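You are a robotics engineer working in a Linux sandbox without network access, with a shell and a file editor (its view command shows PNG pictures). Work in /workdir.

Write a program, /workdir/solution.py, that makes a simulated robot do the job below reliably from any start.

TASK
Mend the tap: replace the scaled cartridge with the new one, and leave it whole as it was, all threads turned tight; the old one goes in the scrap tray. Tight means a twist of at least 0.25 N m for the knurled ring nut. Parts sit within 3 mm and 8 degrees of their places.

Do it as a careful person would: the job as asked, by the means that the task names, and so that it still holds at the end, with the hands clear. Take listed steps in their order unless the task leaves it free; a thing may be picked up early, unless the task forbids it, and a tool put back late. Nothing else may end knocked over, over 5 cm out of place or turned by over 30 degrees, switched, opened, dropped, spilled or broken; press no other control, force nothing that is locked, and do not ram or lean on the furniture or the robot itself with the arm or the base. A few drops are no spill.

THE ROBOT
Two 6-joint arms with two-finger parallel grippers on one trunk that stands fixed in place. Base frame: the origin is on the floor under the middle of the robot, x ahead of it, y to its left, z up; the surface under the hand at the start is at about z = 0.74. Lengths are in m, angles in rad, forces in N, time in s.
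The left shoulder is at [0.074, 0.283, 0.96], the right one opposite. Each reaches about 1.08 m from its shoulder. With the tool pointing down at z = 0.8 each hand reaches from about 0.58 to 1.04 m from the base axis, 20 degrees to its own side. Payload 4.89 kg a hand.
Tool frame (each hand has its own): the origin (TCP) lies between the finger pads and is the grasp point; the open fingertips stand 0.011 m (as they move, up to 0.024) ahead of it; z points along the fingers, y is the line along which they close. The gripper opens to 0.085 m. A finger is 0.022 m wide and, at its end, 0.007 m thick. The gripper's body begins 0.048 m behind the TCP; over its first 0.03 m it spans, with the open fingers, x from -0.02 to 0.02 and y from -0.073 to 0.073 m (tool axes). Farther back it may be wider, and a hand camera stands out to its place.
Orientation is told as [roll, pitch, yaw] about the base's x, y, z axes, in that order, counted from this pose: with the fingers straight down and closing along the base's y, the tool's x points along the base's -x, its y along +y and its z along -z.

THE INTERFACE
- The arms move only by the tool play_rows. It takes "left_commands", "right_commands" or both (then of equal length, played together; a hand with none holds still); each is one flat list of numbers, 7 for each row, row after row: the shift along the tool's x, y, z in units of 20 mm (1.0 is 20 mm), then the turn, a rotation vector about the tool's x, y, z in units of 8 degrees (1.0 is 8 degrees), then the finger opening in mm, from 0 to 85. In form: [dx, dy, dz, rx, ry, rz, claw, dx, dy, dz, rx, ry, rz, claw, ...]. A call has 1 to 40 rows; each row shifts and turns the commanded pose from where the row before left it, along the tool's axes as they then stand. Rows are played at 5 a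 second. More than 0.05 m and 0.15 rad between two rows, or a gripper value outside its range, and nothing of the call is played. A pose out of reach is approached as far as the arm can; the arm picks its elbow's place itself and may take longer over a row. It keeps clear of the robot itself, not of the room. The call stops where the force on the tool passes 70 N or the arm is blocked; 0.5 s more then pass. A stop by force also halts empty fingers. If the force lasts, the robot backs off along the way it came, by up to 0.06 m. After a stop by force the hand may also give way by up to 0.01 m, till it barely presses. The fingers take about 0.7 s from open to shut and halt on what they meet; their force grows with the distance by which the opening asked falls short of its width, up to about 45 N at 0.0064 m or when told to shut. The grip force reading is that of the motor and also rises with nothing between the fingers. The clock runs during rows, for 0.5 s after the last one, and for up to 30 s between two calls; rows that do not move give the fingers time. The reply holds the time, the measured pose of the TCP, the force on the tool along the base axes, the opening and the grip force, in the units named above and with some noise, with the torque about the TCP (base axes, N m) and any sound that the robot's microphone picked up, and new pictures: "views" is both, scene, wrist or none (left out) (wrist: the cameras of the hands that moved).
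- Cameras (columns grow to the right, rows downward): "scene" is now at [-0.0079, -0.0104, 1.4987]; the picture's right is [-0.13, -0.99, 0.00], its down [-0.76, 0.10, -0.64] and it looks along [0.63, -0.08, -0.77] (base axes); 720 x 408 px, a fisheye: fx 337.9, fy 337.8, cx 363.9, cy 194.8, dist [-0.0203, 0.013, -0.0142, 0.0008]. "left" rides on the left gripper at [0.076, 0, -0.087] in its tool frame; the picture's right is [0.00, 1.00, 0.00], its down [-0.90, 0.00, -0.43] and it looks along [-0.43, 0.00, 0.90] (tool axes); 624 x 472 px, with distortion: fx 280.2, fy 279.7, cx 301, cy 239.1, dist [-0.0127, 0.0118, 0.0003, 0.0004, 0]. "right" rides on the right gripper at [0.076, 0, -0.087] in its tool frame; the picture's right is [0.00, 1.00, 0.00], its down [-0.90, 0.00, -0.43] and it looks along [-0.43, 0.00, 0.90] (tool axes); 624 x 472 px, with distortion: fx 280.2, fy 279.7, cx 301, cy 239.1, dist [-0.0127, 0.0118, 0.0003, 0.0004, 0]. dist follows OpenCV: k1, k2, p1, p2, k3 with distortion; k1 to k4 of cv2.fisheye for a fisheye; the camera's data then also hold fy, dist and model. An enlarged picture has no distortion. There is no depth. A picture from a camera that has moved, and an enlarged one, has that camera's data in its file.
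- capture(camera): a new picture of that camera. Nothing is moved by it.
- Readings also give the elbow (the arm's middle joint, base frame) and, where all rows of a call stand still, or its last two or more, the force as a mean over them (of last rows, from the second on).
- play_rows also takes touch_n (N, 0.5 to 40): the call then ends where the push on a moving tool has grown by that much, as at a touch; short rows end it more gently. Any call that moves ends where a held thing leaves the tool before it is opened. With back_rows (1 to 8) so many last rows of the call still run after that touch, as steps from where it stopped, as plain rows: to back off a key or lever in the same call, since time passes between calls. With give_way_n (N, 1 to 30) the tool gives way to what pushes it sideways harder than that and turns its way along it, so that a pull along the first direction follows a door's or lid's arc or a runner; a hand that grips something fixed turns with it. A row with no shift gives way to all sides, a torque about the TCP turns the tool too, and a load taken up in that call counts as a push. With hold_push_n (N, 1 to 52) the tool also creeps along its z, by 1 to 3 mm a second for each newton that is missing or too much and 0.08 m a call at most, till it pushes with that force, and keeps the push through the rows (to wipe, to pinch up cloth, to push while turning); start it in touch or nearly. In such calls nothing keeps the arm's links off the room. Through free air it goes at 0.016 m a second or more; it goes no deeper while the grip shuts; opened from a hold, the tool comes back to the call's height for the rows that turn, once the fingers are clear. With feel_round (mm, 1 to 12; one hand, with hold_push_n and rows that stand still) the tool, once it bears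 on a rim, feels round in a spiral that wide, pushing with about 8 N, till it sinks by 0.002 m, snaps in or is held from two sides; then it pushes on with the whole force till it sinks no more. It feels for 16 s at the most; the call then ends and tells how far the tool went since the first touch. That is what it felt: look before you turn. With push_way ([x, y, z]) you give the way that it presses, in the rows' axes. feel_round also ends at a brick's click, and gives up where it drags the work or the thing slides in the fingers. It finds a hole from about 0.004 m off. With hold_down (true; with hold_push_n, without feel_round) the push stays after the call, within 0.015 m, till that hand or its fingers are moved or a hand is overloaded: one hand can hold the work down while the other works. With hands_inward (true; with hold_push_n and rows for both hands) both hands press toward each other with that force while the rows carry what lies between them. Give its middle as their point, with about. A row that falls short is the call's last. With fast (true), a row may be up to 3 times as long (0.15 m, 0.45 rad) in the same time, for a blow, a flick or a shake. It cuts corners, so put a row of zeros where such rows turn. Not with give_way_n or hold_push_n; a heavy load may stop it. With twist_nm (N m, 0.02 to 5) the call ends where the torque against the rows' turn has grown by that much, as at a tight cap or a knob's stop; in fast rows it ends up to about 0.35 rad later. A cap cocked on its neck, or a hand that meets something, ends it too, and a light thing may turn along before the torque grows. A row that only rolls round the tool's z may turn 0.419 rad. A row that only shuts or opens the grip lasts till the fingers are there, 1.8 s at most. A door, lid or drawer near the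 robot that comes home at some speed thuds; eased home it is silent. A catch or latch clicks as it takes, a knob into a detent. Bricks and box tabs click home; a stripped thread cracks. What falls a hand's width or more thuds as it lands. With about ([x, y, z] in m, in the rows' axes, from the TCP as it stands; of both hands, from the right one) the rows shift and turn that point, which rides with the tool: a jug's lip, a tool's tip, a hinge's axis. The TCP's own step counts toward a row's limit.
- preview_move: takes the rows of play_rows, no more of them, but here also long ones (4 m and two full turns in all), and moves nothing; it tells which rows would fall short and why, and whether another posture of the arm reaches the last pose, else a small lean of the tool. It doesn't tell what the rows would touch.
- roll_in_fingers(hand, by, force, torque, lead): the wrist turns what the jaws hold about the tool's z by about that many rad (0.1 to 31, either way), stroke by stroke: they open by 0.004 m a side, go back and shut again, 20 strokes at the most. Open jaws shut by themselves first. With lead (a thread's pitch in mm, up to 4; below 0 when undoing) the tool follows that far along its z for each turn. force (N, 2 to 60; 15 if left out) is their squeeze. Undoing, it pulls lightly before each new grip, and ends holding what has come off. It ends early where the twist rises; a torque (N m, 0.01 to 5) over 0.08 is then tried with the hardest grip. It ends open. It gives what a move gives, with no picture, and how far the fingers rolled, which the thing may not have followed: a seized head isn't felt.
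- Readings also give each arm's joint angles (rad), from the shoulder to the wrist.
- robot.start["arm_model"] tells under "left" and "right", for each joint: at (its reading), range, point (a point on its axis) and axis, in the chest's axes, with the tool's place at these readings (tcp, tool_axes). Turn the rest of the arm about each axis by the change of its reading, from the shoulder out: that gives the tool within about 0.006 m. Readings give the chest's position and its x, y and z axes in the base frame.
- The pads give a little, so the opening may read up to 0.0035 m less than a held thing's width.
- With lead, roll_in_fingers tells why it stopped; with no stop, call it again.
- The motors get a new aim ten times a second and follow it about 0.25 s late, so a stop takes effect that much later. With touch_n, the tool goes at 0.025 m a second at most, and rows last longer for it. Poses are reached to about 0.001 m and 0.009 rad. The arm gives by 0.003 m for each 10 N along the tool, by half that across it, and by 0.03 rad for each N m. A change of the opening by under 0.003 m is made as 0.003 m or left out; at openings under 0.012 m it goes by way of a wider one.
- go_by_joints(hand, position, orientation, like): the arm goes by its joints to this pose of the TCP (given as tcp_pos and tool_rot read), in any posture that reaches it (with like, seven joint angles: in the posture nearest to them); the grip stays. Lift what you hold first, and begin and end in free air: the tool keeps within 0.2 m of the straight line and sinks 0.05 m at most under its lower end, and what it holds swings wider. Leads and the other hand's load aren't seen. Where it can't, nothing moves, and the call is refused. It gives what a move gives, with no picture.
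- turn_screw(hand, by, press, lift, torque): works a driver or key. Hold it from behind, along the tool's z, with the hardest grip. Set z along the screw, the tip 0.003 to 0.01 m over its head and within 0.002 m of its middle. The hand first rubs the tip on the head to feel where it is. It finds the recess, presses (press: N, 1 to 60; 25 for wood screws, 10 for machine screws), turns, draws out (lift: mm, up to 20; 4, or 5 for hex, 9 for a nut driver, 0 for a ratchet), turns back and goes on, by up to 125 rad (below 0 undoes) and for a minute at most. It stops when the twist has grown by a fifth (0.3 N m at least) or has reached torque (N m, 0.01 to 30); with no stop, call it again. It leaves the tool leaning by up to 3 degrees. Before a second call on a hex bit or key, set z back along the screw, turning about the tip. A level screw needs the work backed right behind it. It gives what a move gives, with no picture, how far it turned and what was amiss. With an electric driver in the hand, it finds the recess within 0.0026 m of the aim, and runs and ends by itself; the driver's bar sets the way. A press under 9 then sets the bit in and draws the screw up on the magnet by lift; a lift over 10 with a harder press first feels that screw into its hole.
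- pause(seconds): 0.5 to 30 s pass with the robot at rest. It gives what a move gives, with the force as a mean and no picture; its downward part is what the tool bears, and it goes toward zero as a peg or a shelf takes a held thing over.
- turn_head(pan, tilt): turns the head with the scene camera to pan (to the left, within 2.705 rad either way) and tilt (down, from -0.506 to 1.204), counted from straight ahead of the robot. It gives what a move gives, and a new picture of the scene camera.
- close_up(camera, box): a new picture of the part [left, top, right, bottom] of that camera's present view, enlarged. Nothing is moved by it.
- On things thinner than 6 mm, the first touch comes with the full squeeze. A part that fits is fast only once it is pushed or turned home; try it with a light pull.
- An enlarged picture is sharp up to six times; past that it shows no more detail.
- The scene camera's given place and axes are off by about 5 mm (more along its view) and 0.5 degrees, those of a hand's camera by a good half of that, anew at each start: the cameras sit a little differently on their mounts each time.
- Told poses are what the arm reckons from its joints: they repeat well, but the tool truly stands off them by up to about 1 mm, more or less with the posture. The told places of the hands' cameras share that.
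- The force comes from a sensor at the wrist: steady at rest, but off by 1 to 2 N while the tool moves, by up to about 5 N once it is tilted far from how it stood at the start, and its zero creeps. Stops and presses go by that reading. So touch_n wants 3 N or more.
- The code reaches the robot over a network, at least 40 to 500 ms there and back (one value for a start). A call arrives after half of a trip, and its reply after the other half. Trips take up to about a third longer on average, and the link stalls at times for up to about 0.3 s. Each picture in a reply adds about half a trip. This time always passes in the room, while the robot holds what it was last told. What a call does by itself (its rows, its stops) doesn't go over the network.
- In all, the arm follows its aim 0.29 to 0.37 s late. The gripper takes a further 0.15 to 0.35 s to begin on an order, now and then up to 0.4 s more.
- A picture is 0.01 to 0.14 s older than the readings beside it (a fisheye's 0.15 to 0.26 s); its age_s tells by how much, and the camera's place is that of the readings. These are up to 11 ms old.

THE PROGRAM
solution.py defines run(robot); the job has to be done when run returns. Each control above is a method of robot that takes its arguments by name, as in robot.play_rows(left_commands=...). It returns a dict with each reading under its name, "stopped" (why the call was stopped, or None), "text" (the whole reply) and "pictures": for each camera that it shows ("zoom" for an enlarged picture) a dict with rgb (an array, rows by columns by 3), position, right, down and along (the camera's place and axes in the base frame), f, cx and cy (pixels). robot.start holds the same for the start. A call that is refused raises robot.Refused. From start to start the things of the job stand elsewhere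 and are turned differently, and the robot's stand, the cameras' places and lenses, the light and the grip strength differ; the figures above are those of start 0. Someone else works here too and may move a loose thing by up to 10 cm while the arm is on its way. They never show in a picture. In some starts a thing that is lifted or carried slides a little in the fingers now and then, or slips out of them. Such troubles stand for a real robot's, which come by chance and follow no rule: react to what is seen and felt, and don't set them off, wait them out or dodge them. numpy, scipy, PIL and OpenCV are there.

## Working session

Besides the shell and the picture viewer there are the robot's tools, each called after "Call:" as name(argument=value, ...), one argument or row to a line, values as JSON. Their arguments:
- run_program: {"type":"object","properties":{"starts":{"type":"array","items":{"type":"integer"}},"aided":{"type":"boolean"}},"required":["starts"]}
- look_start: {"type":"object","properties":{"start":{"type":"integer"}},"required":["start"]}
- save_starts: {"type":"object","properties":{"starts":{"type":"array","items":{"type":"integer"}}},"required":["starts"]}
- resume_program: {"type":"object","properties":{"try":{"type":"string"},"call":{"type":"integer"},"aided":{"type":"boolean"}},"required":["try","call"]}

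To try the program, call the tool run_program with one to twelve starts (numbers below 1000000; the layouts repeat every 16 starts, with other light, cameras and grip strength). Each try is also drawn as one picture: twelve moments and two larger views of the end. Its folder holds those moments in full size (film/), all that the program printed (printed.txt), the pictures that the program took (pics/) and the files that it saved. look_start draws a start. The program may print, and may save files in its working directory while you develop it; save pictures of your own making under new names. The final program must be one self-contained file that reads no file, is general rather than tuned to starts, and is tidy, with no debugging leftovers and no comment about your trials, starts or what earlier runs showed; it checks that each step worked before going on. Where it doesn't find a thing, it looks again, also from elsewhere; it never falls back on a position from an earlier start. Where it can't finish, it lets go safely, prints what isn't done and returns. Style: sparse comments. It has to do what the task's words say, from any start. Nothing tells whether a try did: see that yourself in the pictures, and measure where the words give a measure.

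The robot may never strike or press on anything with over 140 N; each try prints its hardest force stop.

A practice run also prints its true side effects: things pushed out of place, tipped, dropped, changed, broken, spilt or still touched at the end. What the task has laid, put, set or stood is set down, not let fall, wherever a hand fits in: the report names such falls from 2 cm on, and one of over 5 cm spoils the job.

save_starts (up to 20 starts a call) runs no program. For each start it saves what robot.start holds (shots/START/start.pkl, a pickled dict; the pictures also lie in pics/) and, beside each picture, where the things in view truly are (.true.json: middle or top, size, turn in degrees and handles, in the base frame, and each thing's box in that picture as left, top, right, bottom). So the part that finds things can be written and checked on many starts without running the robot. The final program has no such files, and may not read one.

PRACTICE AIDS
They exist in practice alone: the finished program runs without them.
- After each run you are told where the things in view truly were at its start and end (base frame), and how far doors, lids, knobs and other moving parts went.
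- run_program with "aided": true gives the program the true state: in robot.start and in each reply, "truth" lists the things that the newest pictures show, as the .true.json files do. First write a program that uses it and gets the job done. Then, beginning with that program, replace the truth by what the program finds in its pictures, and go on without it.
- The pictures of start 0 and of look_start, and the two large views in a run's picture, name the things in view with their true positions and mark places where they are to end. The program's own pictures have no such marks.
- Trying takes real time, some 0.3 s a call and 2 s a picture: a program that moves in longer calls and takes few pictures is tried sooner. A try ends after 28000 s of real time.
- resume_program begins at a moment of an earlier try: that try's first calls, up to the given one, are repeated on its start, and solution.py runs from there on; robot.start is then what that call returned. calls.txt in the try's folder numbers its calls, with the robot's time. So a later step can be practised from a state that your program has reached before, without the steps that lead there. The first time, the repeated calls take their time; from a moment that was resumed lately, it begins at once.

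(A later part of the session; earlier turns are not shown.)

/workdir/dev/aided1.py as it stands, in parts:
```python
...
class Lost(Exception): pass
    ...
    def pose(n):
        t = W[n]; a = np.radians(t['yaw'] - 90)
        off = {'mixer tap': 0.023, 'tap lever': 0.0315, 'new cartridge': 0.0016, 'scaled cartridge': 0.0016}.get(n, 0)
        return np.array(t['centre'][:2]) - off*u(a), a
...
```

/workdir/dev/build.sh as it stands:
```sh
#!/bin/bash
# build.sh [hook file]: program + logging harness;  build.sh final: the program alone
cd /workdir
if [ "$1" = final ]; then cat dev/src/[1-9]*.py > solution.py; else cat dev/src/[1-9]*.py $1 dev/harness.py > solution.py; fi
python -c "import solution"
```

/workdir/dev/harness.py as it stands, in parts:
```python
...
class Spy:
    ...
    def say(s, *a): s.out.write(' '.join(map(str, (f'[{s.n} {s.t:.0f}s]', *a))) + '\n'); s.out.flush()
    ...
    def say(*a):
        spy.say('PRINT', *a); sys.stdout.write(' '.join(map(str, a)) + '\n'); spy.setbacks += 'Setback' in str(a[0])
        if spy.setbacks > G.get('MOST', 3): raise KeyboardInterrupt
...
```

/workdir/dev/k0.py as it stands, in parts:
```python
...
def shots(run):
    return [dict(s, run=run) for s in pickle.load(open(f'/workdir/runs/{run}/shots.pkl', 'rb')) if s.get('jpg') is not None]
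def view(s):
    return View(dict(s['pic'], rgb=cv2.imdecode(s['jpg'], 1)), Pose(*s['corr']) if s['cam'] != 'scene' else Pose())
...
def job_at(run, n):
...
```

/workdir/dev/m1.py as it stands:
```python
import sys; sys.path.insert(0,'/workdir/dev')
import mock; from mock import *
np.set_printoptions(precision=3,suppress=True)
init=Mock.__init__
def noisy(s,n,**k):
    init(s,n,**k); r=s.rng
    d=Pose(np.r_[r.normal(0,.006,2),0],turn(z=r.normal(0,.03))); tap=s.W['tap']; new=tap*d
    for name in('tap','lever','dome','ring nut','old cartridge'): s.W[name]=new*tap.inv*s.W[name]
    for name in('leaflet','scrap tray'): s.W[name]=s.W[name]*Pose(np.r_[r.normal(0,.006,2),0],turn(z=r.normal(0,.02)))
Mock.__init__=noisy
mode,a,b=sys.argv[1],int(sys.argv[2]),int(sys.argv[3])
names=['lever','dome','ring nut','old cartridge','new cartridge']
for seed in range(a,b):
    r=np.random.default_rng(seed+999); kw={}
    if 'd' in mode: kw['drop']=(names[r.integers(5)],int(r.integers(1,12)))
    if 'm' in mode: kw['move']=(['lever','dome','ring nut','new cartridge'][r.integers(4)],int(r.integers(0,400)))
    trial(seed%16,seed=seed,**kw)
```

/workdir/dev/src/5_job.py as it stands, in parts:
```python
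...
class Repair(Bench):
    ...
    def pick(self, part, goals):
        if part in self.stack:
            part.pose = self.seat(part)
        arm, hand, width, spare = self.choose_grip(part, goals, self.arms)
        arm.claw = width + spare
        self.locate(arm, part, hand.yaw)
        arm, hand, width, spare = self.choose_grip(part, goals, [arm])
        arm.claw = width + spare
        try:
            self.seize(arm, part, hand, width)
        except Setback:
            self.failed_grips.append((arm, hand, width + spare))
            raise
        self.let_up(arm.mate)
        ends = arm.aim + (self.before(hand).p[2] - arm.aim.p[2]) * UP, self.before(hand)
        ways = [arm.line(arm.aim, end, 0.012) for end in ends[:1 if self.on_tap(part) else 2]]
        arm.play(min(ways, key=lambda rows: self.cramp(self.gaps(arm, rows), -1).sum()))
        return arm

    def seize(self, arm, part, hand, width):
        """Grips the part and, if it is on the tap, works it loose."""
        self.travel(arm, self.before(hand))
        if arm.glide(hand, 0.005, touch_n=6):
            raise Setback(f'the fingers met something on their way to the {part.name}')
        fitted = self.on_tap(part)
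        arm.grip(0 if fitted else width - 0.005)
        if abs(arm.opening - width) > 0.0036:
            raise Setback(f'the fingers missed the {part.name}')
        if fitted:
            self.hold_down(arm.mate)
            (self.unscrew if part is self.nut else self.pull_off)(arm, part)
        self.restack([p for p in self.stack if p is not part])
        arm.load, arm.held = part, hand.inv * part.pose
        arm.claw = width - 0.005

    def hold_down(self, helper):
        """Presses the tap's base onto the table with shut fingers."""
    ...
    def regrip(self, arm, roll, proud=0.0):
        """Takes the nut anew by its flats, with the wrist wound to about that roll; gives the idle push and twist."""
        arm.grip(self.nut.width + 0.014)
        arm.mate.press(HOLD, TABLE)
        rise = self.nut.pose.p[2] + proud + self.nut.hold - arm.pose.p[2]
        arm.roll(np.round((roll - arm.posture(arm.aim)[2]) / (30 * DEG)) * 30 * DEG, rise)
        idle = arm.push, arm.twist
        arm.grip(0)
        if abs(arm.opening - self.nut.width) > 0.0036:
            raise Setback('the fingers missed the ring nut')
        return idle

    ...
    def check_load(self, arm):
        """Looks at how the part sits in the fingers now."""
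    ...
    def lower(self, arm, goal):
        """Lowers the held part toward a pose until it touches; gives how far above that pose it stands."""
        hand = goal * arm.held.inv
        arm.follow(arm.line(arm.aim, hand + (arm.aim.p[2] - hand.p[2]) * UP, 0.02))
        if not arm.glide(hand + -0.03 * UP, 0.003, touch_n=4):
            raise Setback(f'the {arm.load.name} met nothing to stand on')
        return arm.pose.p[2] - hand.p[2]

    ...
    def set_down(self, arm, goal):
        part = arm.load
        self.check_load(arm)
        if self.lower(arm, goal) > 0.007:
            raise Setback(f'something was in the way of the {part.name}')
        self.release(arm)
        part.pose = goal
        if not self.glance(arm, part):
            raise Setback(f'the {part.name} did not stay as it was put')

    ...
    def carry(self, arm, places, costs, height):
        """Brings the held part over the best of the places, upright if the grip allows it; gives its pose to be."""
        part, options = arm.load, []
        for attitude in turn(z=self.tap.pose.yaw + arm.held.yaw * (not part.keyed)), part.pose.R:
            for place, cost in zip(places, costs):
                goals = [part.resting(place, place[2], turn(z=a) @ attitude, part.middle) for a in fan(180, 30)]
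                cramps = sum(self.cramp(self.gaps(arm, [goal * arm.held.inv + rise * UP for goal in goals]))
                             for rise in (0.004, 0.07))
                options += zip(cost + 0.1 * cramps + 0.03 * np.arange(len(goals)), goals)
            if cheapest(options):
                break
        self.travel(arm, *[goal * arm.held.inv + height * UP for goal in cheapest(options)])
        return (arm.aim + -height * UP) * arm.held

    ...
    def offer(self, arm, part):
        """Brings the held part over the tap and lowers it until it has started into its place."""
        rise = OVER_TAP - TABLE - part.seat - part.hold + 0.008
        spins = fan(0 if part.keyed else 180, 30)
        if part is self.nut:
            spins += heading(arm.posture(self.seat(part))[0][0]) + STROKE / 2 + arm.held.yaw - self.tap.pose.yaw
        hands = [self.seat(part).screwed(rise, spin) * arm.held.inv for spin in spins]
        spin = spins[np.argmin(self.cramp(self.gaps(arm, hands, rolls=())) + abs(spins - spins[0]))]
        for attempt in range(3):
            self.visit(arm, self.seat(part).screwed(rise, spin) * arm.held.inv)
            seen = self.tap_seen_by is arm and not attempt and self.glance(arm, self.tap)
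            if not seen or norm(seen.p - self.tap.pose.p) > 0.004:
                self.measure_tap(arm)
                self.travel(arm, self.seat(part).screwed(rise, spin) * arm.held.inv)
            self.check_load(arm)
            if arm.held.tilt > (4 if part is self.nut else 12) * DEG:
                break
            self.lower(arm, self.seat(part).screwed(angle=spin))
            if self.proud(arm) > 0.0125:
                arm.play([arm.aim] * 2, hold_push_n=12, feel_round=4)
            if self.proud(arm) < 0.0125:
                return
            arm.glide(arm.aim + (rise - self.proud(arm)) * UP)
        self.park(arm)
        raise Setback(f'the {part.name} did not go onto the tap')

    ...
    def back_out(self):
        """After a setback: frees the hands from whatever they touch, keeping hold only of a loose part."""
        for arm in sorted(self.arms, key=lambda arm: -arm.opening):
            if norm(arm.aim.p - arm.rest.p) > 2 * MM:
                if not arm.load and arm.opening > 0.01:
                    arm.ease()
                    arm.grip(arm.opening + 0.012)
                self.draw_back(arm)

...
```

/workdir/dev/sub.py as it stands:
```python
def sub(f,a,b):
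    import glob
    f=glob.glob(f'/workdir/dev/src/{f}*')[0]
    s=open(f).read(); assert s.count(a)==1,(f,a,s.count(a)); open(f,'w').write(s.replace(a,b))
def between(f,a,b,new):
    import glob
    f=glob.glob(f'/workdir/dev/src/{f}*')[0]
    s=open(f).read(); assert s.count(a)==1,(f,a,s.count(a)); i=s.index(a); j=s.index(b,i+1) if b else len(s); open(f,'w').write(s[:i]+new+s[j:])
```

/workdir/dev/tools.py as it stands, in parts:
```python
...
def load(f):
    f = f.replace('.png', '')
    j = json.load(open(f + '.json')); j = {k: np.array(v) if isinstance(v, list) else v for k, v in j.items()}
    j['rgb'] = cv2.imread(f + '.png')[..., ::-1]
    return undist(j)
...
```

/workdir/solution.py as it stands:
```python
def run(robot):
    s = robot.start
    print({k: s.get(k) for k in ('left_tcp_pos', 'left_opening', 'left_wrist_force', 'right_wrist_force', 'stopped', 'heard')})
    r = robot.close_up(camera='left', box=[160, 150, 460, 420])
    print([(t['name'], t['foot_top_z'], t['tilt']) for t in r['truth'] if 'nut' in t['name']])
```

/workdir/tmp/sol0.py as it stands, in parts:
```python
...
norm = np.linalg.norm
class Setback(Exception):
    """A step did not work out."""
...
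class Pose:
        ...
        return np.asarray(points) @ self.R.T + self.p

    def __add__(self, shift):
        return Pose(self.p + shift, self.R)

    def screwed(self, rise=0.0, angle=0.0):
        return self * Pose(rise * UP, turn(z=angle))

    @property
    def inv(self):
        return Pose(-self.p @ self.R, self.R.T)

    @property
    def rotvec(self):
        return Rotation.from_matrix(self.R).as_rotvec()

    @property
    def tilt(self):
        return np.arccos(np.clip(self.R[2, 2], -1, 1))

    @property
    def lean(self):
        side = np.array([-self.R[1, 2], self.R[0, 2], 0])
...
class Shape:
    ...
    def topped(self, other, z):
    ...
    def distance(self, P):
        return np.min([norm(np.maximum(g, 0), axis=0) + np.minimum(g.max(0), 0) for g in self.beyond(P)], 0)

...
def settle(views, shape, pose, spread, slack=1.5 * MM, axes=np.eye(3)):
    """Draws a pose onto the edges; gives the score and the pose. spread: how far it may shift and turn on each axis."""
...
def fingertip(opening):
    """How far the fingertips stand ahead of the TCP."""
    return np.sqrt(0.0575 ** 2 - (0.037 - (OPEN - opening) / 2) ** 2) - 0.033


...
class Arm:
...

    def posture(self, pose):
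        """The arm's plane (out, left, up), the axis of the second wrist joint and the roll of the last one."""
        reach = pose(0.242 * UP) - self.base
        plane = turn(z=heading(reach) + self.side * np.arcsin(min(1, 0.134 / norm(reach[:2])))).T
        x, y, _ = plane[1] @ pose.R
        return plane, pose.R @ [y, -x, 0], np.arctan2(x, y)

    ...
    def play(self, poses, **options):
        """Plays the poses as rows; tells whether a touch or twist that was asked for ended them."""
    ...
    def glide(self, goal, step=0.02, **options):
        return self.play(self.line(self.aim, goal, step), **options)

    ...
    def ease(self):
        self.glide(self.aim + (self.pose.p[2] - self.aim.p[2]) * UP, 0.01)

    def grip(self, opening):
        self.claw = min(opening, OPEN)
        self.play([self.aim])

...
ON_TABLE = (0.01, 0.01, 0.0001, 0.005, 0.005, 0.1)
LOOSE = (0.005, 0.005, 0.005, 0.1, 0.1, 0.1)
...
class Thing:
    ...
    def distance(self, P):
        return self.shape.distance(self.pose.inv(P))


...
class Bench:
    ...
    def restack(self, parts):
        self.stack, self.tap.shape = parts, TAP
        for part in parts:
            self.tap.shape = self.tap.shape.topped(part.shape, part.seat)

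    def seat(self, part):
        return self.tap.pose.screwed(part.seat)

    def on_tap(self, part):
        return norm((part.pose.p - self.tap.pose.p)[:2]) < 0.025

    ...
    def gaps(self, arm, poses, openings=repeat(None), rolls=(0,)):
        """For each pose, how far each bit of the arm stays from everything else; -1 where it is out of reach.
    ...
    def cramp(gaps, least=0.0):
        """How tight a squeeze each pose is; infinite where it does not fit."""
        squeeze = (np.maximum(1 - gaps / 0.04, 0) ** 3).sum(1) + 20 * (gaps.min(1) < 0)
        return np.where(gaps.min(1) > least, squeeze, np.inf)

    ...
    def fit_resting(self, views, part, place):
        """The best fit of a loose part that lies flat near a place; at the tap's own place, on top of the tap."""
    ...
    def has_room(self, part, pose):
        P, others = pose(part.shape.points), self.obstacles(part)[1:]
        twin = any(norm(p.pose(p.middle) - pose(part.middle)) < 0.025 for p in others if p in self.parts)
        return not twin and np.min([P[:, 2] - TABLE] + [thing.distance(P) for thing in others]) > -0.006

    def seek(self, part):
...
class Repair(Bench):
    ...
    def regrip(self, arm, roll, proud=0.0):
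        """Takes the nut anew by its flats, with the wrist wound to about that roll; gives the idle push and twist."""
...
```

Call:
resume_program(
  try="053_start83",
  call=110,
  aided=true,
)

```text
start 83: the program ran to its end; ended at 239 s after 1 calls; force stops 0; side effects: tap body is still touched; tap nut is still touched; picture: runs/054_start83/film.png
truly, at the start (base frame, m): mixer tap middle [0.7, 0.125, 0.802], turned 69.0 degrees; new cartridge middle [0.657, 0.359, 0.776], turned 70.0 degrees; chrome dome middle [0.679, 0.133, 0.871], turned 69.0 degrees; tap lever middle [0.708, 0.122, 0.906], turned 69.0 degrees; tap scrap top [0.692, -0.179, 0.744], turned 75.0 degrees; scrap tray middle [0.692, -0.179, 0.754], turned 75.0 degrees; leaflet middle [0.406, 0.329, 0.873], turned 87.0 degrees; small teal t-shirt middle [0.397, -0.071, 0.777], its own corners (two of the hem, then the upper outer ends) [[0.327, -0.072, 0.742], [0.382, -0.073, 0.741], [0.424, -0.165, 0.741], [0.337, 0.01, 0.745]], the middle of its top edge [0.488, -0.078, 0.741], 20% lying open
truly, at the end (base frame, m): mixer tap middle [0.7, 0.125, 0.802], turned 69.0 degrees; new cartridge middle [0.657, 0.359, 0.776], turned 70.0 degrees; knurled ring nut middle [0.678, 0.133, 0.873], turned -171.0 degrees; chrome dome middle [0.645, -0.025, 0.759], turned 69.0 degrees; tap lever middle [0.8, 0.259, 0.756], turned 69.0 degrees; scaled cartridge middle [0.68, 0.133, 0.872], turned 69.0 degrees; tap scrap top [0.692, -0.179, 0.744], turned 75.0 degrees; scrap tray middle [0.692, -0.179, 0.754], turned 75.0 degrees; white spares dish middle [0.656, 0.36, 0.746], turned 70.0 degrees; small teal t-shirt middle [0.397, -0.071, 0.777], its own corners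 (two of the hem, then the upper outer ends) [[0.327, -0.072, 0.742], [0.382, -0.073, 0.741], [0.424, -0.165, 0.741], [0.337, 0.01, 0.745]], the middle of its top edge [0.488, -0.078, 0.741], 20% lying open; leaflet middle [0.406, 0.329, 0.873], turned 87.0 degrees
{'left_tcp_pos': [0.678, 0.1336, 0.8959], 'left_opening': 0.0484, 'left_wrist_force': [-0.2, 0.0, -0.9], 'right_wrist_force': [-0.8, 1.2, -0.6], 'stopped': "stopped in row 5 (left hand): the force on the tool changed by as much as was asked; the commanded pose now lies on the row's line, as far along as the tool got", 'heard': None}
[('knurled ring nut', [0.861, 0.886], 0)]
```

Call:
resume_program(
  try="053_start83",
  call=117,
  aided=true,
)

```text
start 83: the program ran to its end; ended at 256 s after 1 calls; force stops 0; side effects: tap body is still touched; tap nut is still touched; picture: runs/055_start83/film.png
truly, at the start (base frame, m): mixer tap middle [0.7, 0.125, 0.802], turned 69.0 degrees; new cartridge middle [0.657, 0.359, 0.776], turned 70.0 degrees; chrome dome middle [0.679, 0.133, 0.871], turned 69.0 degrees; tap lever middle [0.708, 0.122, 0.906], turned 69.0 degrees; tap scrap top [0.692, -0.179, 0.744], turned 75.0 degrees; scrap tray middle [0.692, -0.179, 0.754], turned 75.0 degrees; leaflet middle [0.406, 0.329, 0.873], turned 87.0 degrees; small teal t-shirt middle [0.397, -0.071, 0.777], its own corners (two of the hem, then the upper outer ends) [[0.327, -0.072, 0.742], [0.382, -0.073, 0.741], [0.424, -0.165, 0.741], [0.337, 0.01, 0.745]], the middle of its top edge [0.488, -0.078, 0.741], 20% lying open
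truly, at the end (base frame, m): mixer tap middle [0.7, 0.125, 0.802], turned 69.0 degrees; new cartridge middle [0.657, 0.359, 0.776], turned 70.0 degrees; knurled ring nut middle [0.679, 0.133, 0.885], turned 129.0 degrees; chrome dome middle [0.645, -0.025, 0.759], turned 69.0 degrees; tap lever middle [0.8, 0.259, 0.756], turned 69.0 degrees; scaled cartridge middle [0.68, 0.133, 0.872], turned 69.0 degrees; scrap tray middle [0.692, -0.179, 0.754], turned 75.0 degrees; white spares dish middle [0.656, 0.36, 0.746], turned 70.0 degrees; small teal t-shirt middle [0.397, -0.071, 0.777], its own corners (two of the hem, then the upper outer ends) [[0.327, -0.072, 0.742], [0.382, -0.073, 0.741], [0.424, -0.165, 0.741], [0.337, 0.01, 0.745]], the middle of its top edge [0.488, -0.078, 0.741], 20% lying open; leaflet middle [0.406, 0.329, 0.873], turned 87.0 degrees
{'left_tcp_pos': [0.6787, 0.1329, 0.8871], 'left_opening': 0.048, 'left_wrist_force': [0.5, 0.1, -0.5], 'right_wrist_force': [-4.3, 0.1, 14.9], 'stopped': None, 'heard': None}
[('knurled ring nut', [0.873, 0.898], 0)]
```

```bash
cd /workdir && cat dev/src/[1-9]*.py > solution.py && cat >> solution.py <<'E'
def run(robot):
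    class Spy:
        Refused = robot.Refused
        start = dict(robot.start, pictures={n: dict(f=280, cx=300, cy=240, rgb=np.zeros((472, 624, 3))) for n in ('left', 'right')})
        def play_rows(s, **k):
            r = robot.play_rows(**k); h = 'left' if 'left_commands' in k else 'right'
            print(h, r['time_s'], round(sum(k[h + '_commands'][2::7]) * -20, 1), round(arm.aim.p[2], 4), *[r.get(k) for k in ('left_tcp_pos', 'left_opening', 'left_wrist_force', 'right_wrist_force', 'stopped', 'heard')])
            return r
    job = Repair(Spy()); arm = job.arms[0]; arm.claw = arm.mate.claw = 0
    job.nut.pose = Pose([.679, .133, .8545])
    arm.glide(arm.aim + -0.0094 * UP)
    job.regrip(arm, -STROKE / 2, ENGAGED)
E
```

```text
(no output)
```

Call:
resume_program(
  try="053_start83",
  call=110,
)

```text
start 83: the program ran to its end; ended at 249 s after 5 calls; force stops 0; side effects: tap body is still touched; tap nut is still touched; picture: runs/056_start83/film.png
truly, at the start (base frame, m): mixer tap middle [0.7, 0.125, 0.802], turned 69.0 degrees; new cartridge middle [0.657, 0.359, 0.776], turned 70.0 degrees; chrome dome middle [0.679, 0.133, 0.871], turned 69.0 degrees; tap lever middle [0.708, 0.122, 0.906], turned 69.0 degrees; tap scrap top [0.692, -0.179, 0.744], turned 75.0 degrees; scrap tray middle [0.692, -0.179, 0.754], turned 75.0 degrees; leaflet middle [0.406, 0.329, 0.873], turned 87.0 degrees; small teal t-shirt middle [0.397, -0.071, 0.777], its own corners (two of the hem, then the upper outer ends) [[0.327, -0.072, 0.742], [0.382, -0.073, 0.741], [0.424, -0.165, 0.741], [0.337, 0.01, 0.745]], the middle of its top edge [0.488, -0.078, 0.741], 20% lying open
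truly, at the end (base frame, m): mixer tap middle [0.7, 0.125, 0.802], turned 69.0 degrees; new cartridge middle [0.657, 0.359, 0.776], turned 70.0 degrees; knurled ring nut middle [0.679, 0.133, 0.873], turned -171.0 degrees; chrome dome middle [0.645, -0.025, 0.759], turned 69.0 degrees; tap lever middle [0.8, 0.259, 0.756], turned 69.0 degrees; scaled cartridge middle [0.68, 0.133, 0.872], turned 69.0 degrees; scrap tray middle [0.692, -0.179, 0.754], turned 75.0 degrees; white spares dish middle [0.656, 0.36, 0.746], turned 70.0 degrees; small teal t-shirt middle [0.397, -0.071, 0.777], its own corners (two of the hem, then the upper outer ends) [[0.327, -0.072, 0.742], [0.382, -0.073, 0.741], [0.424, -0.165, 0.741], [0.337, 0.01, 0.745]], the middle of its top edge [0.488, -0.078, 0.741], 20% lying open; leaflet middle [0.406, 0.329, 0.873], turned 87.0 degrees
left 239.5 -9.4 0.8865 [0.6781, 0.1336, 0.8959] 0.0484 [-4.4, 1.6, 20.6] [-0.6, 0.7, -1.3] None None
left 241.5 -0.0 0.8865 [0.6783, 0.1335, 0.8959] 0.0629 [-0.1, -0.1, -0.2] [-0.2, 0.9, -1.1] None None
right 243.3 -6.4 0.8865 [0.678, 0.1335, 0.8963] 0.0629 [-0.3, -0.1, 0.0] [-4.3, -0.2, 14.8] None None
left 246.9 -10.8 0.8757 [0.6782, 0.133, 0.8765] 0.0629 [-0.4, 0.8, 0.2] [-4.1, 0.1, 15.1] None None
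left 249.2 -0.0 0.8757 [0.6777, 0.1328, 0.8767] 0.048 [0.1, 0.8, 2.2] [-4.4, 0.0, 14.9] None None
```

```bash
cd /workdir && grep -h -A3 "seek old" runs/0[34]*/log.txt | grep look_for | sed 's/  */ /g' | cut -c1-150 | head; cat > dev/k21.py <<'E'
import sys; sys.path.insert(0,'dev')
from k0 import *
from collections import defaultdict
R=defaultdict(list)
for run in [x.split('/')[-1] for x in sorted(glob.glob('runs/045_*')+glob.glob('runs/037_*'))]:
    try: sh=shots(run); snaps,_=pickle.load(open(f'runs/{run}/snaps.pkl','rb'))
    except Exception: continue
    job=job_at(run,sorted(snaps)[1]); T={p.name:p for p in job.parts}; done=set()
    for a,b in zip(sh,sh[1:]):
        if a['ctx'][-1]==b['ctx'][-1]=='inspect' and a['ctx'][1] in('take_off','scrap') and a['stack']==b['stack'] and len(a['stack']) not in done and b['fits'] and norm(b['fits'][0][1]-job.tap.pose.p)<.012 and norm(a['fits'][0][1]-job.tap.pose.p)<.012:
            done.add(len(a['stack'])); V=[view(a),view(b)]; job.tap.pose=Pose(*b['fits'][0][1:]); order=[job.old,job.nut,job.dome,job.lever]; n=len(a['stack'])
            for k,tag in((n-1,'there'),(n,'gone')):
                if 0<=k<4:
                    p=order[k]; job.restack(order[:k]); own=settle(V,p.shape,job.seat(p),LOOSE)[0]
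                    sc,q=job.fit_resting(V,p,job.tap.pose.p); d=job.seat(p).inv*q
                    w=settle(V,job.tap.shape.topped(p.shape,p.seat),job.tap.pose,ON_TABLE)[0]-settle(V,job.tap.shape,job.tap.pose,ON_TABLE)[0]
                    R[p.name,tag].append((own*100,w*100,sc*100,norm(d.p)*1000))
np.set_printoptions(precision=0)
for k,v in sorted(R.items()): print(k); print(np.array(v).T.astype(int))
E
python dev/k21.py
```

```text
[355 687s] look_for old cartridge [ 830. -115.] 0.14 (0.14) est [828.4 -19.5 754.9] tilt 85 true [0.618, -0.103, 0.757] -139.0 90 
[364 710s] look_for old cartridge [ 630. -100.] 0.35 (0.35) est [ 639.3 -125.4 756.7] tilt 90 true [0.618, -0.103, 0.757] -139.0 90 
[284 521s] look_for old cartridge [ 765. -105.] 0.00 (0.13) est [748. -91.9 757.2] tilt 86 true [0.756, -0.096, 0.769] 74.0 67 
[286 530s] look_for old cartridge [ 880. -125.] 0.00 (0.11) est [ 840.4 -115.3 757.3] tilt 90 true [0.756, -0.096, 0.769] 74.0 67 
[313 578s] look_for old cartridge [934. -11.] 0.00 (0.11) est [831.9 18.3 784.2] tilt 89 true [0.756, -0.096, 0.769] 74.0 67 
[319 590s] look_for old cartridge [1005. 15.] 0.23 (0.23) est [935.5 -10.5 767.9] tilt 94 true [0.756, -0.096, 0.769] 74.0 67 
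[345 631s] look_for old cartridge [936. -11.] 0.00 (0.12) est [835.4 22.7 783.6] tilt 91 true [0.756, -0.096, 0.769] 74.0 67 
[350 642s] look_for old cartridge [905. 15.] 0.00 (0.12) est [878.6 -52. 784.3] tilt 90 true [0.756, -0.096, 0.769] 74.0 67 
[411 767s] look_for old cartridge [935. -10.] 0.19 (0.19) est [858.3 14.8 787.9] tilt 96 true [0.756, -0.096, 0.769] 74.0 67 
[419 780s] look_for old cartridge [905. 15.] 0.16 (0.16) est [857.9 8.3 783.8] tilt 95 true [0.756, -0.096, 0.769] 74.0 67 
('dome', 'gone')
[[ 11  14  17  15  17  16  14  14  14  17  14  15  18  16  15]
 [ -8  -9 -13  -5 -14 -10 -14 -11  -6 -12  -9 -13 -13 -15 -13]
 [ 22  21  19  18  22  20  22  20  18  20  20  22  24  18  19]
 [  9   8   7  12   7   8   8   8   9   8   7   8   8   8   7]]
('dome', 'there')
[[33 36 34 30 41 33 41 38 29 35 26 37 36 40 40]
 [ 7  8 10  9 12  7 11  9  4 10  6  8  7  7 12]
 [33 36 34 30 41 34 42 39 30 36 32 37 35 40 41]
 [ 0  0  0  1  0  1  0  1  4  1  5  1  0  1  0]]
('lever', 'gone')
[[ 12  11  10  13  11  12  12  11  10  11  10  14  13  11  12]
 [ -9 -10  -9  -7 -12 -10 -12 -11  -6 -10  -7 -11  -9 -10 -13]
 [ 14  12  14  16  13  15  17  12  11  12  12  15  16  12  13]
 [ 14  14  16  15  10  15  15  16   4  14   5  16  14  11  14]]
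('lever', 'there')
[[38 36 46 46 48 41 46 46 47 35 37 37 43 49 42 34 44]
 [ 7  8 13  9 14 10 12 11 11 10 10  6  7 13 10  8 14]
 [38 38 46 46 48 41 46 46 47 35 37 37 43 49 43 36 44]
 [ 1  0  0  0  0  0  0  0  0  0  0  1  1  0  0  1  0]]
('old cartridge', 'there')
[[ 26  40  36  39  40  32  41  36  28  34  34  37  42  36  38]
 [ -6   4   3 -11   0  -2   2  -6  -2   3  -3  -5  -7  -5   2]
 [ 34  41  36  40  40  32  42  36  30  34  34  36  42  36  38]
 [  3   0   1   3   0   0   0   2   3   0   1   1   3   3   0]]
('ring nut', 'gone')
[[  8   9   7   9   9   7   9  10  10   7   9  12  11   8   7]
 [ -5 -10  -8  -7 -10  -8  -9  -7  -5 -10  -7  -7  -7  -3  -9]
 [ 11  14  13  16  17  15  13  14  15  14  12  16  15  12  14]
 [ 14  11  10  13  11  13   9  13  12  11  10  16   9  15  11]]
('ring nut', 'there')
[[39 38 43 38 47 42 50 47 28 44 36 47 47 48 46]
 [ 8  8 13  5 12 10 13 10  6 12  9 11 11 15 13]
 [39 38 44 38 47 43 50 48 34 44 36 48 47 48 47]
 [ 1  0  0  2  0  0  0  0  2  0  0  0  0  0  0]]
```

```bash
cd /workdir && sed -i 's/norm(d.p)\*1000))/(d(p.middle)-p.middle)[2]*1000))/; s/if 0<=k<4:/if k in(0,2):/' dev/k21.py && python dev/k21.py
```

```text
('dome', 'gone')
[[ 11  14  17  15  17  16  14  14  14  17  14  15  18  16  15]
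 [ -8  -9 -13  -5 -14 -10 -14 -11  -6 -12  -9 -13 -13 -15 -13]
 [ 22  21  19  18  22  20  22  20  18  20  20  22  24  18  19]
 [ -9  -8  -7 -12  -7  -8  -8  -8  -9  -8  -7  -8  -8  -8  -7]]
('dome', 'there')
[[33 36 34 30 41 33 41 38 29 35 26 37 36 40 40]
 [ 7  8 10  9 12  7 11  9  4 10  6  8  7  7 12]
 [33 36 34 30 41 34 42 39 30 36 32 37 35 40 41]
 [ 0  0  0  1  0  0  0 -1 -4  1 -5 -1  0 -1  0]]
('old cartridge', 'there')
[[ 26  40  36  39  40  32  41  36  28  34  34  37  42  36  38]
 [ -6   4   3 -11   0  -2   2  -6  -2   3  -3  -5  -7  -5   2]
 [ 34  41  36  40  40  32  42  36  30  34  34  36  42  36  38]
 [ -3   0   0  -3   0   0   0  -2  -2   0  -1  -1  -3  -2   0]]
```

```bash
cd /workdir && PYTHONPATH=dev python - <<'E'
from sub import *
sub(5,"if not arm.load and arm.opening > 0.01:","if not arm.load and arm.opening > 0.004:")
sub(5,"""            self.hold_down(arm.mate)
            (self.unscrew if part is self.nut else self.pull_off)(arm, part)
        self.restack([p for p in self.stack if p is not part])
""","""            self.hold_down(arm.mate)
            self.restack([p for p in self.stack if p is not part])
            (self.unscrew if part is self.nut else self.pull_off)(arm, part)
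""")
sub(5,"""        arm.grip(self.nut.width + 0.014)
""","""        if abs(arm.push) > 6:
            arm.ease()
        arm.grip(self.nut.width + 0.014)
""")
sub(5,"""        arm.play(min(ways, key=lambda rows: self.cramp(self.gaps(arm, rows), -1).sum()))
""","""        arm.play(min(ways, key=lambda rows: self.cramp(self.gaps(arm, rows), -1).sum()))
        if self.on_tap(part):
            self.check_load(arm)
""")
sub(3,"""    def posture(self, pose):
""","""    @property
    def overhang(self):
        \"\"\"How far the fingertips stand out beyond the held part.\"\"\"
        return max(0.0, fingertip(self.opening) + self.held(self.load.shape.points)[:, 2].min())

    def posture(self, pose):
""")
sub(5,"if self.lower(arm, goal) > 0.007:","if self.lower(arm, goal) > 0.007 + arm.overhang:")
sub(5,"for rise in (0.004, 0.07))","for rise in (0.004 + arm.overhang, 0.07))")
sub(5,"if arm.held.tilt > (4 if part is self.nut else 12) * DEG:","if arm.held.tilt > (4 if part is self.nut else 12) * DEG or arm.overhang > 0.002:")
sub(4,"""        return not twin and np.min([P[:, 2] - TABLE] + [thing.distance(P) for thing in others]) > -0.006
""","""        x, y, z = self.seat(part).inv(pose(part.middle)) - part.middle
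        sunk = np.hypot(x, y) < 0.025 and z < -0.006
        return not (twin or sunk) and np.min([P[:, 2] - TABLE] + [thing.distance(P) for thing in others]) > -0.006
""")
E
grep -n "def carry" -A16 dev/src/5_job.py
```

```text
251:    def carry(self, arm, places, costs, height):
252-        """Brings the held part over the best of the places, upright if the grip allows it; gives its pose to be."""
253-        part, options = arm.load, []
254-        for attitude in turn(z=self.tap.pose.yaw + arm.held.yaw * (not part.keyed)), part.pose.R:
255-            for place, cost in zip(places, costs):
256-                goals = [part.resting(place, place[2], turn(z=a) @ attitude, part.middle) for a in fan(180, 30)]
257-                cramps = sum(self.cramp(self.gaps(arm, [goal * arm.held.inv + rise * UP for goal in goals]))
258-                             for rise in (0.004 + arm.overhang, 0.07))
259-                options += zip(cost + 0.1 * cramps + 0.03 * np.arange(len(goals)), goals)
260-            if cheapest(options):
261-                break
262-        self.travel(arm, *[goal * arm.held.inv + height * UP for goal in cheapest(options)])
263-        return (arm.aim + -height * UP) * arm.held
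264-
265-    def park(self, arm, takers=()):
266-        """Sets the held part down on a free place; takers: the arms of which one must get at it there."""
267-        self.withdraw(arm.mate)
```

```bash
cd /workdir && grep -h "check_load" runs/03[3-9]*/log.txt runs/04*/log.txt runs/05*/log.txt | awk '{print substr($5,1,4)}' | sort | uniq -c | awk '{printf "%s:%s ", $2,$1}'; echo; grep  "check_load [a-z]* 0\.[012]" runs/03[3-9]*/log.txt runs/04*/log.txt runs/05*/log.txt | sed 's/  */ /g; s/\[ /[/g; s/ \]/]/g; s/runs.//; s/.log.txt//' | cut -c1-230 | head -30
```

```text
0.21:1 0.23:1 0.26:2 0.27:1 0.29:1 0.30:1 0.32:6 0.33:2 0.34:2 0.35:2 0.36:3 0.37:5 0.38:1 0.39:1 0.40:7 0.41:6 0.42:6 0.43:10 0.44:11 0.45:14 0.46:24 0.47:27 0.48:29 0.49:22 0.50:17 0.51:15 0.52:6 0.53:6 0.54:15 0.55:13 0.56:12 0.57:17 0.58:10 0.59:22 0.60:23 0.61:14 0.62:6 0.63:9 0.64:5 0.65:1 0.66:1 
036_start72:[59 119s] check_load left 0.26 seen [-6.1 12.5 9.9] [86.9 50.2 -61.4] held [-6.4 12.3 10.5] [86.9 50.2 -61.4] est [777. 323.8 855.1] tilt 94 true [0.786, 0.363, 0.831] 94.0 91 
036_start72:[84 159s] check_load left 0.29 seen [-4.8 13.3 15.9] [86. 50.4 -58.3] held [-5.2 13.1 16.2] [86. 50.4 -58.3] est [573.6 52.4 1221.6] tilt 91 true [0.593, 0.016, 1.193] -18.0 87 
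036_start72:[99 178s] check_load left 0.26 seen [-5.7 13.3 17.8] [88.3 45.6 -51.3] held [-6.3 13.3 17.6] [88.3 45.6 -51.3] est [697.7 424.8 1215.7] tilt 96 true [0.702, 0.378, 1.195] 119.0 90 
036_start72:[119 207s] check_load left 0.27 seen [-5.4 13.5 4.] [73.5 69.2 -75.4] held [-5.2 13.5 4.4] [73.5 69.2 -75.4] est [699.6 421.4 1202.4] tilt 93 true [0.701, 0.378, 1.194] 115.0 90 
037_start49:[295 543s] check_load left 0.21 seen [-10.2 0.9 -11.2] [-123.5 18.8 -112.9] held [-10. 0. -8.4] [-115.7 17.6 -119.9] est [709.2 300.4 824.4] tilt 88 true [0.723, 0.272, 0.817] 61.0 97 
051_start41:[191 354s] check_load right 0.23 seen [-18. -0. -5.1] [-51.1 59.7 -69.1] held [-17.8 -0.2 -5.1] [-51.1 59.7 -69.1] est [676. -337.3 842.] tilt 88 true [0.693, -0.301, 0.839] 103.0 76 
```

```bash
cd /workdir && cat > tmp/pull.py <<'E'

MOST = 12
def HOOK(job, spy):
    rng = np.random.default_rng(int(spy.start['pictures']['scene']['rgb'].sum())); done = set()
    for name in ('pull_off', 'unscrew'):
        def f(arm, part, raw=getattr(job, name)):
            raw(arm, part)
            if part in done: return
            done.add(part); here, u = arm.aim, rng.random()
            if u < .4:
                spy.say('DROP out', part.name); arm.grip(arm.opening + .008); arm.glide(here + .012*UP); arm.grip(0)
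                if part is not job.nut: raise Setback('slid off (hook)')
            elif u < .8:
                d = rng.choice({job.lever: [.006, .011, .015], job.dome: [.008, .014, .019], job.nut: [-.011, .012, .017], job.old: [.003, .005]}[part])
                z = job.seat(part).p[2] + part.hold + ENGAGED*(part is job.nut) + d
                spy.say('DROP slide', part.name, d); arm.grip(arm.opening + .008); arm.glide(here + (z - here.p[2])*UP, .003); arm.grip(0); arm.glide(here, .002)
        setattr(job, name, f)
E
dev/build.sh tmp/pull.py; python dev/m1.py dm 110 114 | cut -c1-200
```

```text
14 OK  t=771 calls=280 pics=95 cpu=11 {'seed': 110, 'drop': ('ring nut', 5), 'move': ('new cartridge', 88)} ring nut at [0.918 0.114 0.74 ] tilt 0 new cartridge at [0.718 0.308 0.739] tilt 0 | 2
15 OK  t=727 calls=268 pics=90 cpu=9 {'seed': 111, 'drop': ('old cartridge', 6), 'move': ('new cartridge', 223)} new cartridge at [0.879 0.285 0.739] tilt 0 old cartridge at [ 1.039 -0.103  0.757] til
0 OK  t=726 calls=257 pics=86 cpu=9 {'seed': 112, 'drop': ('new cartridge', 10), 'move': ('new cartridge', 262)} new cartridge at [0.879 0.273 0.739] tilt 0 | 1
1 OK  t=842 calls=305 pics=99 cpu=12 {'seed': 113, 'drop': ('dome', 7), 'move': ('dome', 215)} dome at [ 0.719 -0.062  0.74 ] tilt 0 dome at [ 0.893 -0.104  0.777] tilt 180 | 2/workdir/tmp/sol.py:464: UserWarning: Gimbal lock detected. Setting third angle to zero since it is not possible to uniquely determine all angles.
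  reply = self.robot.play_rows(**{self.name + '_commands': np.round(rows, 6).tolist()}, **options)
```

Call:
run_program(
  starts=[16,17,19,20,21,24,27],
  aided=true,
)

```text
start 16: the program ran to its end; ended at 487 s after 253 calls; force stops 0; side effects: none; picture: runs/057_start16/film.png
truly, at the start (base frame, m): mixer tap middle [0.794, 0.075, 0.802], turned 116.0 degrees; new cartridge middle [0.794, 0.323, 0.776], turned 74.0 degrees; chrome dome middle [0.773, 0.065, 0.871], turned 116.0 degrees; tap lever middle [0.802, 0.079, 0.906], turned 116.0 degrees; tap scrap top [0.671, -0.234, 0.744], turned 95.0 degrees; leaflet middle [0.511, 0.208, 0.873], turned 92.0 degrees; small teal t-shirt middle [0.497, -0.121, 0.777], its own corners (two of the hem, then the upper outer ends) [[0.427, -0.122, 0.742], [0.481, -0.123, 0.741], [0.524, -0.216, 0.741], [0.437, -0.04, 0.745]], the middle of its top edge [0.588, -0.128, 0.741], 20% lying open; scrap tray middle [0.671, -0.234, 0.754], turned 95.0 degrees
truly, at the end (base frame, m): mixer tap middle [0.794, 0.075, 0.802], turned 116.0 degrees; new cartridge middle [0.794, 0.323, 0.776], turned 74.0 degrees; chrome dome middle [0.773, 0.065, 0.871], turned 116.0 degrees; tap lever middle [0.748, -0.116, 0.753], turned 101.0 degrees; scaled cartridge middle [0.775, 0.065, 0.872], turned 116.0 degrees; tap scrap top [0.671, -0.234, 0.744], turned 95.0 degrees
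Setback: the lever slipped out of the fingers
Setback: the hands met
Setback: the hands met
Setback: the hands met
Setback: the hands met
Setback: the hands met
Setback: the hands met
Setback: the hands met
Setback: the hands met
Setback: the hands met
Not done: take off the lever
Not done: take off the dome
Not done: take off the ring nut
Not done: scrap the old cartridge
Not done: fit the new cartridge
Not done: fit the ring nut
Not done: fit the dome
Not done: fit the lever

start 17: the program ran to its end; ended at 486 s after 255 calls; force stops 0; side effects: none; picture: runs/057_start17/film.png
truly, at the start (base frame, m): mixer tap middle [0.858, 0.012, 0.802], turned 94.0 degrees; new cartridge middle [0.833, 0.237, 0.776], turned 80.0 degrees; chrome dome middle [0.835, 0.011, 0.871], turned 94.0 degrees; tap lever middle [0.866, 0.013, 0.906], turned 94.0 degrees; tap scrap top [0.781, -0.265, 0.744], turned 113.0 degrees; small teal t-shirt middle [0.547, -0.221, 0.777], its own corners (two of the hem, then the upper outer ends) [[0.477, -0.222, 0.742], [0.532, -0.223, 0.741], [0.574, -0.315, 0.741], [0.487, -0.14, 0.745]], the middle of its top edge [0.638, -0.228, 0.741], 20% lying open; leaflet middle [0.501, 0.142, 0.873], turned 90.0 degrees; white spares dish middle [0.832, 0.237, 0.746], turned 80.0 degrees; scrap tray middle [0.781, -0.265, 0.754], turned 113.0 degrees
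truly, at the end (base frame, m): mixer tap middle [0.856, 0.012, 0.802], turned 94.0 degrees; new cartridge middle [0.833, 0.237, 0.776], turned 80.0 degrees; chrome dome middle [0.833, 0.011, 0.871], turned 94.0 degrees; tap lever middle [0.678, 0.044, 0.753], turned 17.0 degrees; scaled cartridge middle [0.835, 0.011, 0.872], turned 94.0 degrees; tap scrap top [0.781, -0.265, 0.744], turned 113.0 degrees
Setback: the lever slipped out of the fingers
Setback: the hands met
Setback: the hands met
Setback: the hands met
Setback: the hands met
Setback: the hands met
Setback: the hands met
Setback: the hands met
Setback: the hands met
Setback: the hands met
Not done: take off the lever
Not done: take off the dome
Not done: take off the ring nut
Not done: scrap the old cartridge
Not done: fit the new cartridge
Not done: fit the ring nut
Not done: fit the dome
Not done: fit the lever

start 19: the program ran to its end; ended at 1053 s after 573 calls; force stops 0; side effects: none; picture: runs/057_start19/film.png
truly, at the start (base frame, m): mixer tap middle [0.7, 0.125, 0.802], turned 69.0 degrees; new cartridge middle [0.657, 0.359, 0.776], turned 70.0 degrees; chrome dome middle [0.679, 0.133, 0.871], turned 69.0 degrees; tap lever middle [0.708, 0.122, 0.906], turned 69.0 degrees; tap scrap top [0.692, -0.179, 0.744], turned 75.0 degrees; leaflet middle [0.406, 0.329, 0.873], turned 87.0 degrees; white spares dish middle [0.656, 0.36, 0.746], turned 70.0 degrees; scrap tray middle [0.692, -0.179, 0.754], turned 75.0 degrees
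truly, at the end (base frame, m): mixer tap middle [0.7, 0.125, 0.802], turned 69.0 degrees; new cartridge middle [0.68, 0.133, 0.872], turned 69.0 degrees; chrome dome middle [0.679, 0.133, 0.871], turned 49.0 degrees; tap lever middle [0.708, 0.122, 0.906], turned 68.0 degrees; scaled cartridge middle [0.695, -0.18, 0.776], turned 69.0 degrees; tap scrap top [0.692, -0.179, 0.744], turned 75.0 degrees
Setback: the lever slipped out of the fingers
Setback: slid off (hook)
Setback: slid off (hook)
Setback: the tap is not as it was last seen

start 20: the program ran to its end; ended at 915 s after 518 calls; force stops 0; side effects: none; picture: runs/057_start20/film.png
truly, at the start (base frame, m): mixer tap middle [0.742, -0.009, 0.802], turned 80.0 degrees; new cartridge middle [0.842, 0.184, 0.776], turned 121.0 degrees; chrome dome middle [0.72, -0.005, 0.871], turned 80.0 degrees; tap lever middle [0.751, -0.011, 0.906], turned 80.0 degrees; tap scrap top [0.79, -0.235, 0.744], turned 128.0 degrees; leaflet middle [0.502, 0.308, 0.873], turned 86.0 degrees; small teal t-shirt middle [0.497, -0.121, 0.777], its own corners (two of the hem, then the upper outer ends) [[0.427, -0.122, 0.742], [0.481, -0.123, 0.741], [0.524, -0.216, 0.741], [0.437, -0.04, 0.745]], the middle of its top edge [0.588, -0.128, 0.741], 20% lying open; scrap tray middle [0.79, -0.235, 0.754], turned 128.0 degrees
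truly, at the end (base frame, m): mixer tap middle [0.73, -0.006, 0.802], turned 81.0 degrees; new cartridge middle [0.709, -0.003, 0.872], turned 81.0 degrees; chrome dome middle [0.707, -0.002, 0.871], turned 79.0 degrees; tap lever middle [0.738, -0.007, 0.906], turned 81.0 degrees; scaled cartridge middle [0.794, -0.241, 0.776], turned 81.0 degrees; tap scrap top [0.79, -0.235, 0.744], turned 128.0 degrees; leaflet middle [0.502, 0.308, 0.873], turned 86.0 degrees
Setback: the lever slipped out of the fingers
Setback: the fingers met something on their way to the lever
Setback: the fingers met something on their way to the lever

start 21: the program ran to its end; ended at 859 s after 506 calls; force stops 0; side effects: none; picture: runs/057_start21/film.png
truly, at the start (base frame, m): mixer tap middle [0.876, 0.11, 0.802], turned 33.0 degrees; new cartridge middle [0.783, 0.358, 0.776], turned 112.0 degrees; chrome dome middle [0.863, 0.129, 0.871], turned 33.0 degrees; tap lever middle [0.88, 0.102, 0.906], turned 33.0 degrees; tap scrap top [0.701, -0.171, 0.744], turned 121.0 degrees; leaflet middle [0.467, 0.282, 0.873], turned 87.0 degrees; small teal t-shirt middle [0.497, -0.071, 0.777], its own corners (two of the hem, then the upper outer ends) [[0.427, -0.072, 0.742], [0.482, -0.073, 0.741], [0.524, -0.165, 0.741], [0.437, 0.01, 0.745]], the middle of its top edge [0.588, -0.078, 0.741], 20% lying open; scrap tray middle [0.701, -0.171, 0.754], turned 121.0 degrees
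truly, at the end (base frame, m): mixer tap middle [0.874, 0.111, 0.802], turned 34.0 degrees; new cartridge middle [0.863, 0.129, 0.872], turned 31.0 degrees; chrome dome middle [0.861, 0.13, 0.871], turned 34.0 degrees; tap lever middle [0.88, 0.104, 0.907], turned 36.0 degrees; scaled cartridge middle [0.707, -0.176, 0.763], turned 27.0 degrees; tap scrap top [0.701, -0.171, 0.744], turned 121.0 degrees
Setback: the ring nut slipped out of the fingers
Setback: slid off (hook)
Setback: the old cartridge slipped out of the fingers

start 24: the program ran to its end; ended at 1148 s after 573 calls; force stops 0; side effects: none; picture: runs/057_start24/film.png
truly, at the start (base frame, m): mixer tap middle [0.764, 0.147, 0.802], turned 61.0 degrees; new cartridge middle [0.769, 0.372, 0.776], turned 77.0 degrees; chrome dome middle [0.743, 0.158, 0.871], turned 61.0 degrees; tap lever middle [0.771, 0.142, 0.906], turned 61.0 degrees; tap scrap top [0.715, -0.088, 0.744], turned 82.0 degrees; small teal t-shirt middle [0.497, -0.071, 0.777], its own corners (two of the hem, then the upper outer ends) [[0.427, -0.072, 0.742], [0.482, -0.073, 0.741], [0.524, -0.165, 0.741], [0.437, 0.01, 0.745]], the middle of its top edge [0.588, -0.078, 0.741], 20% lying open; leaflet middle [0.502, 0.291, 0.873], turned 94.0 degrees; scrap tray middle [0.715, -0.088, 0.754], turned 82.0 degrees
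truly, at the end (base frame, m): mixer tap middle [0.755, 0.154, 0.802], turned 63.0 degrees; new cartridge middle [0.737, 0.163, 0.872], turned 63.0 degrees; chrome dome middle [0.735, 0.164, 0.871], turned 64.0 degrees; tap lever middle [0.763, 0.15, 0.906], turned 64.0 degrees; scaled cartridge middle [0.715, -0.086, 0.776], turned 33.0 degrees; tap scrap top [0.715, -0.088, 0.744], turned 82.0 degrees; leaflet middle [0.502, 0.291, 0.873], turned 94.0 degrees
Setback: the lever slipped out of the fingers
Setback: the ring nut slipped out of the fingers
Setback: slid off (hook)
Setback: the dome is not seated

start 27: the program ran to its end; ended at 1335 s after 670 calls; force stops 0; side effects: none; picture: runs/057_start27/film.png
truly, at the start (base frame, m): mixer tap middle [0.764, -0.138, 0.802], turned 76.0 degrees; new cartridge middle [0.647, 0.188, 0.776], turned 99.0 degrees; chrome dome middle [0.742, -0.132, 0.871], turned 76.0 degrees; tap lever middle [0.773, -0.14, 0.906], turned 76.0 degrees; tap scrap top [0.699, -0.346, 0.744], turned 96.0 degrees; scrap tray middle [0.699, -0.346, 0.754], turned 96.0 degrees; leaflet middle [0.417, 0.171, 0.873], turned 95.0 degrees; small teal t-shirt middle [0.397, -0.271, 0.777], its own corners (two of the hem, then the upper outer ends) [[0.327, -0.272, 0.742], [0.382, -0.273, 0.741], [0.424, -0.365, 0.741], [0.337, -0.19, 0.745]], the middle of its top edge [0.488, -0.278, 0.741], 20% lying open; white spares dish middle [0.645, 0.187, 0.746], turned 99.0 degrees
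truly, at the end (base frame, m): mixer tap middle [0.864, -0.137, 0.802], turned 77.0 degrees; new cartridge middle [0.844, -0.132, 0.872], turned 79.0 degrees; chrome dome middle [0.842, -0.132, 0.871], turned 78.0 degrees; tap lever middle [0.873, -0.139, 0.906], turned 77.0 degrees; scaled cartridge middle [0.701, -0.349, 0.776], turned 167.0 degrees; tap scrap top [0.698, -0.347, 0.744], turned 96.0 degrees
Setback: slid off (hook)
Setback: no hand can get at the lever
Setback: the fingers met something on their way to the lever
Setback: the fingers met something on their way to the lever
Setback: slid off (hook)
Setback: the new cartridge slipped out of the fingers
Setback: the new cartridge slipped out of the fingers
```

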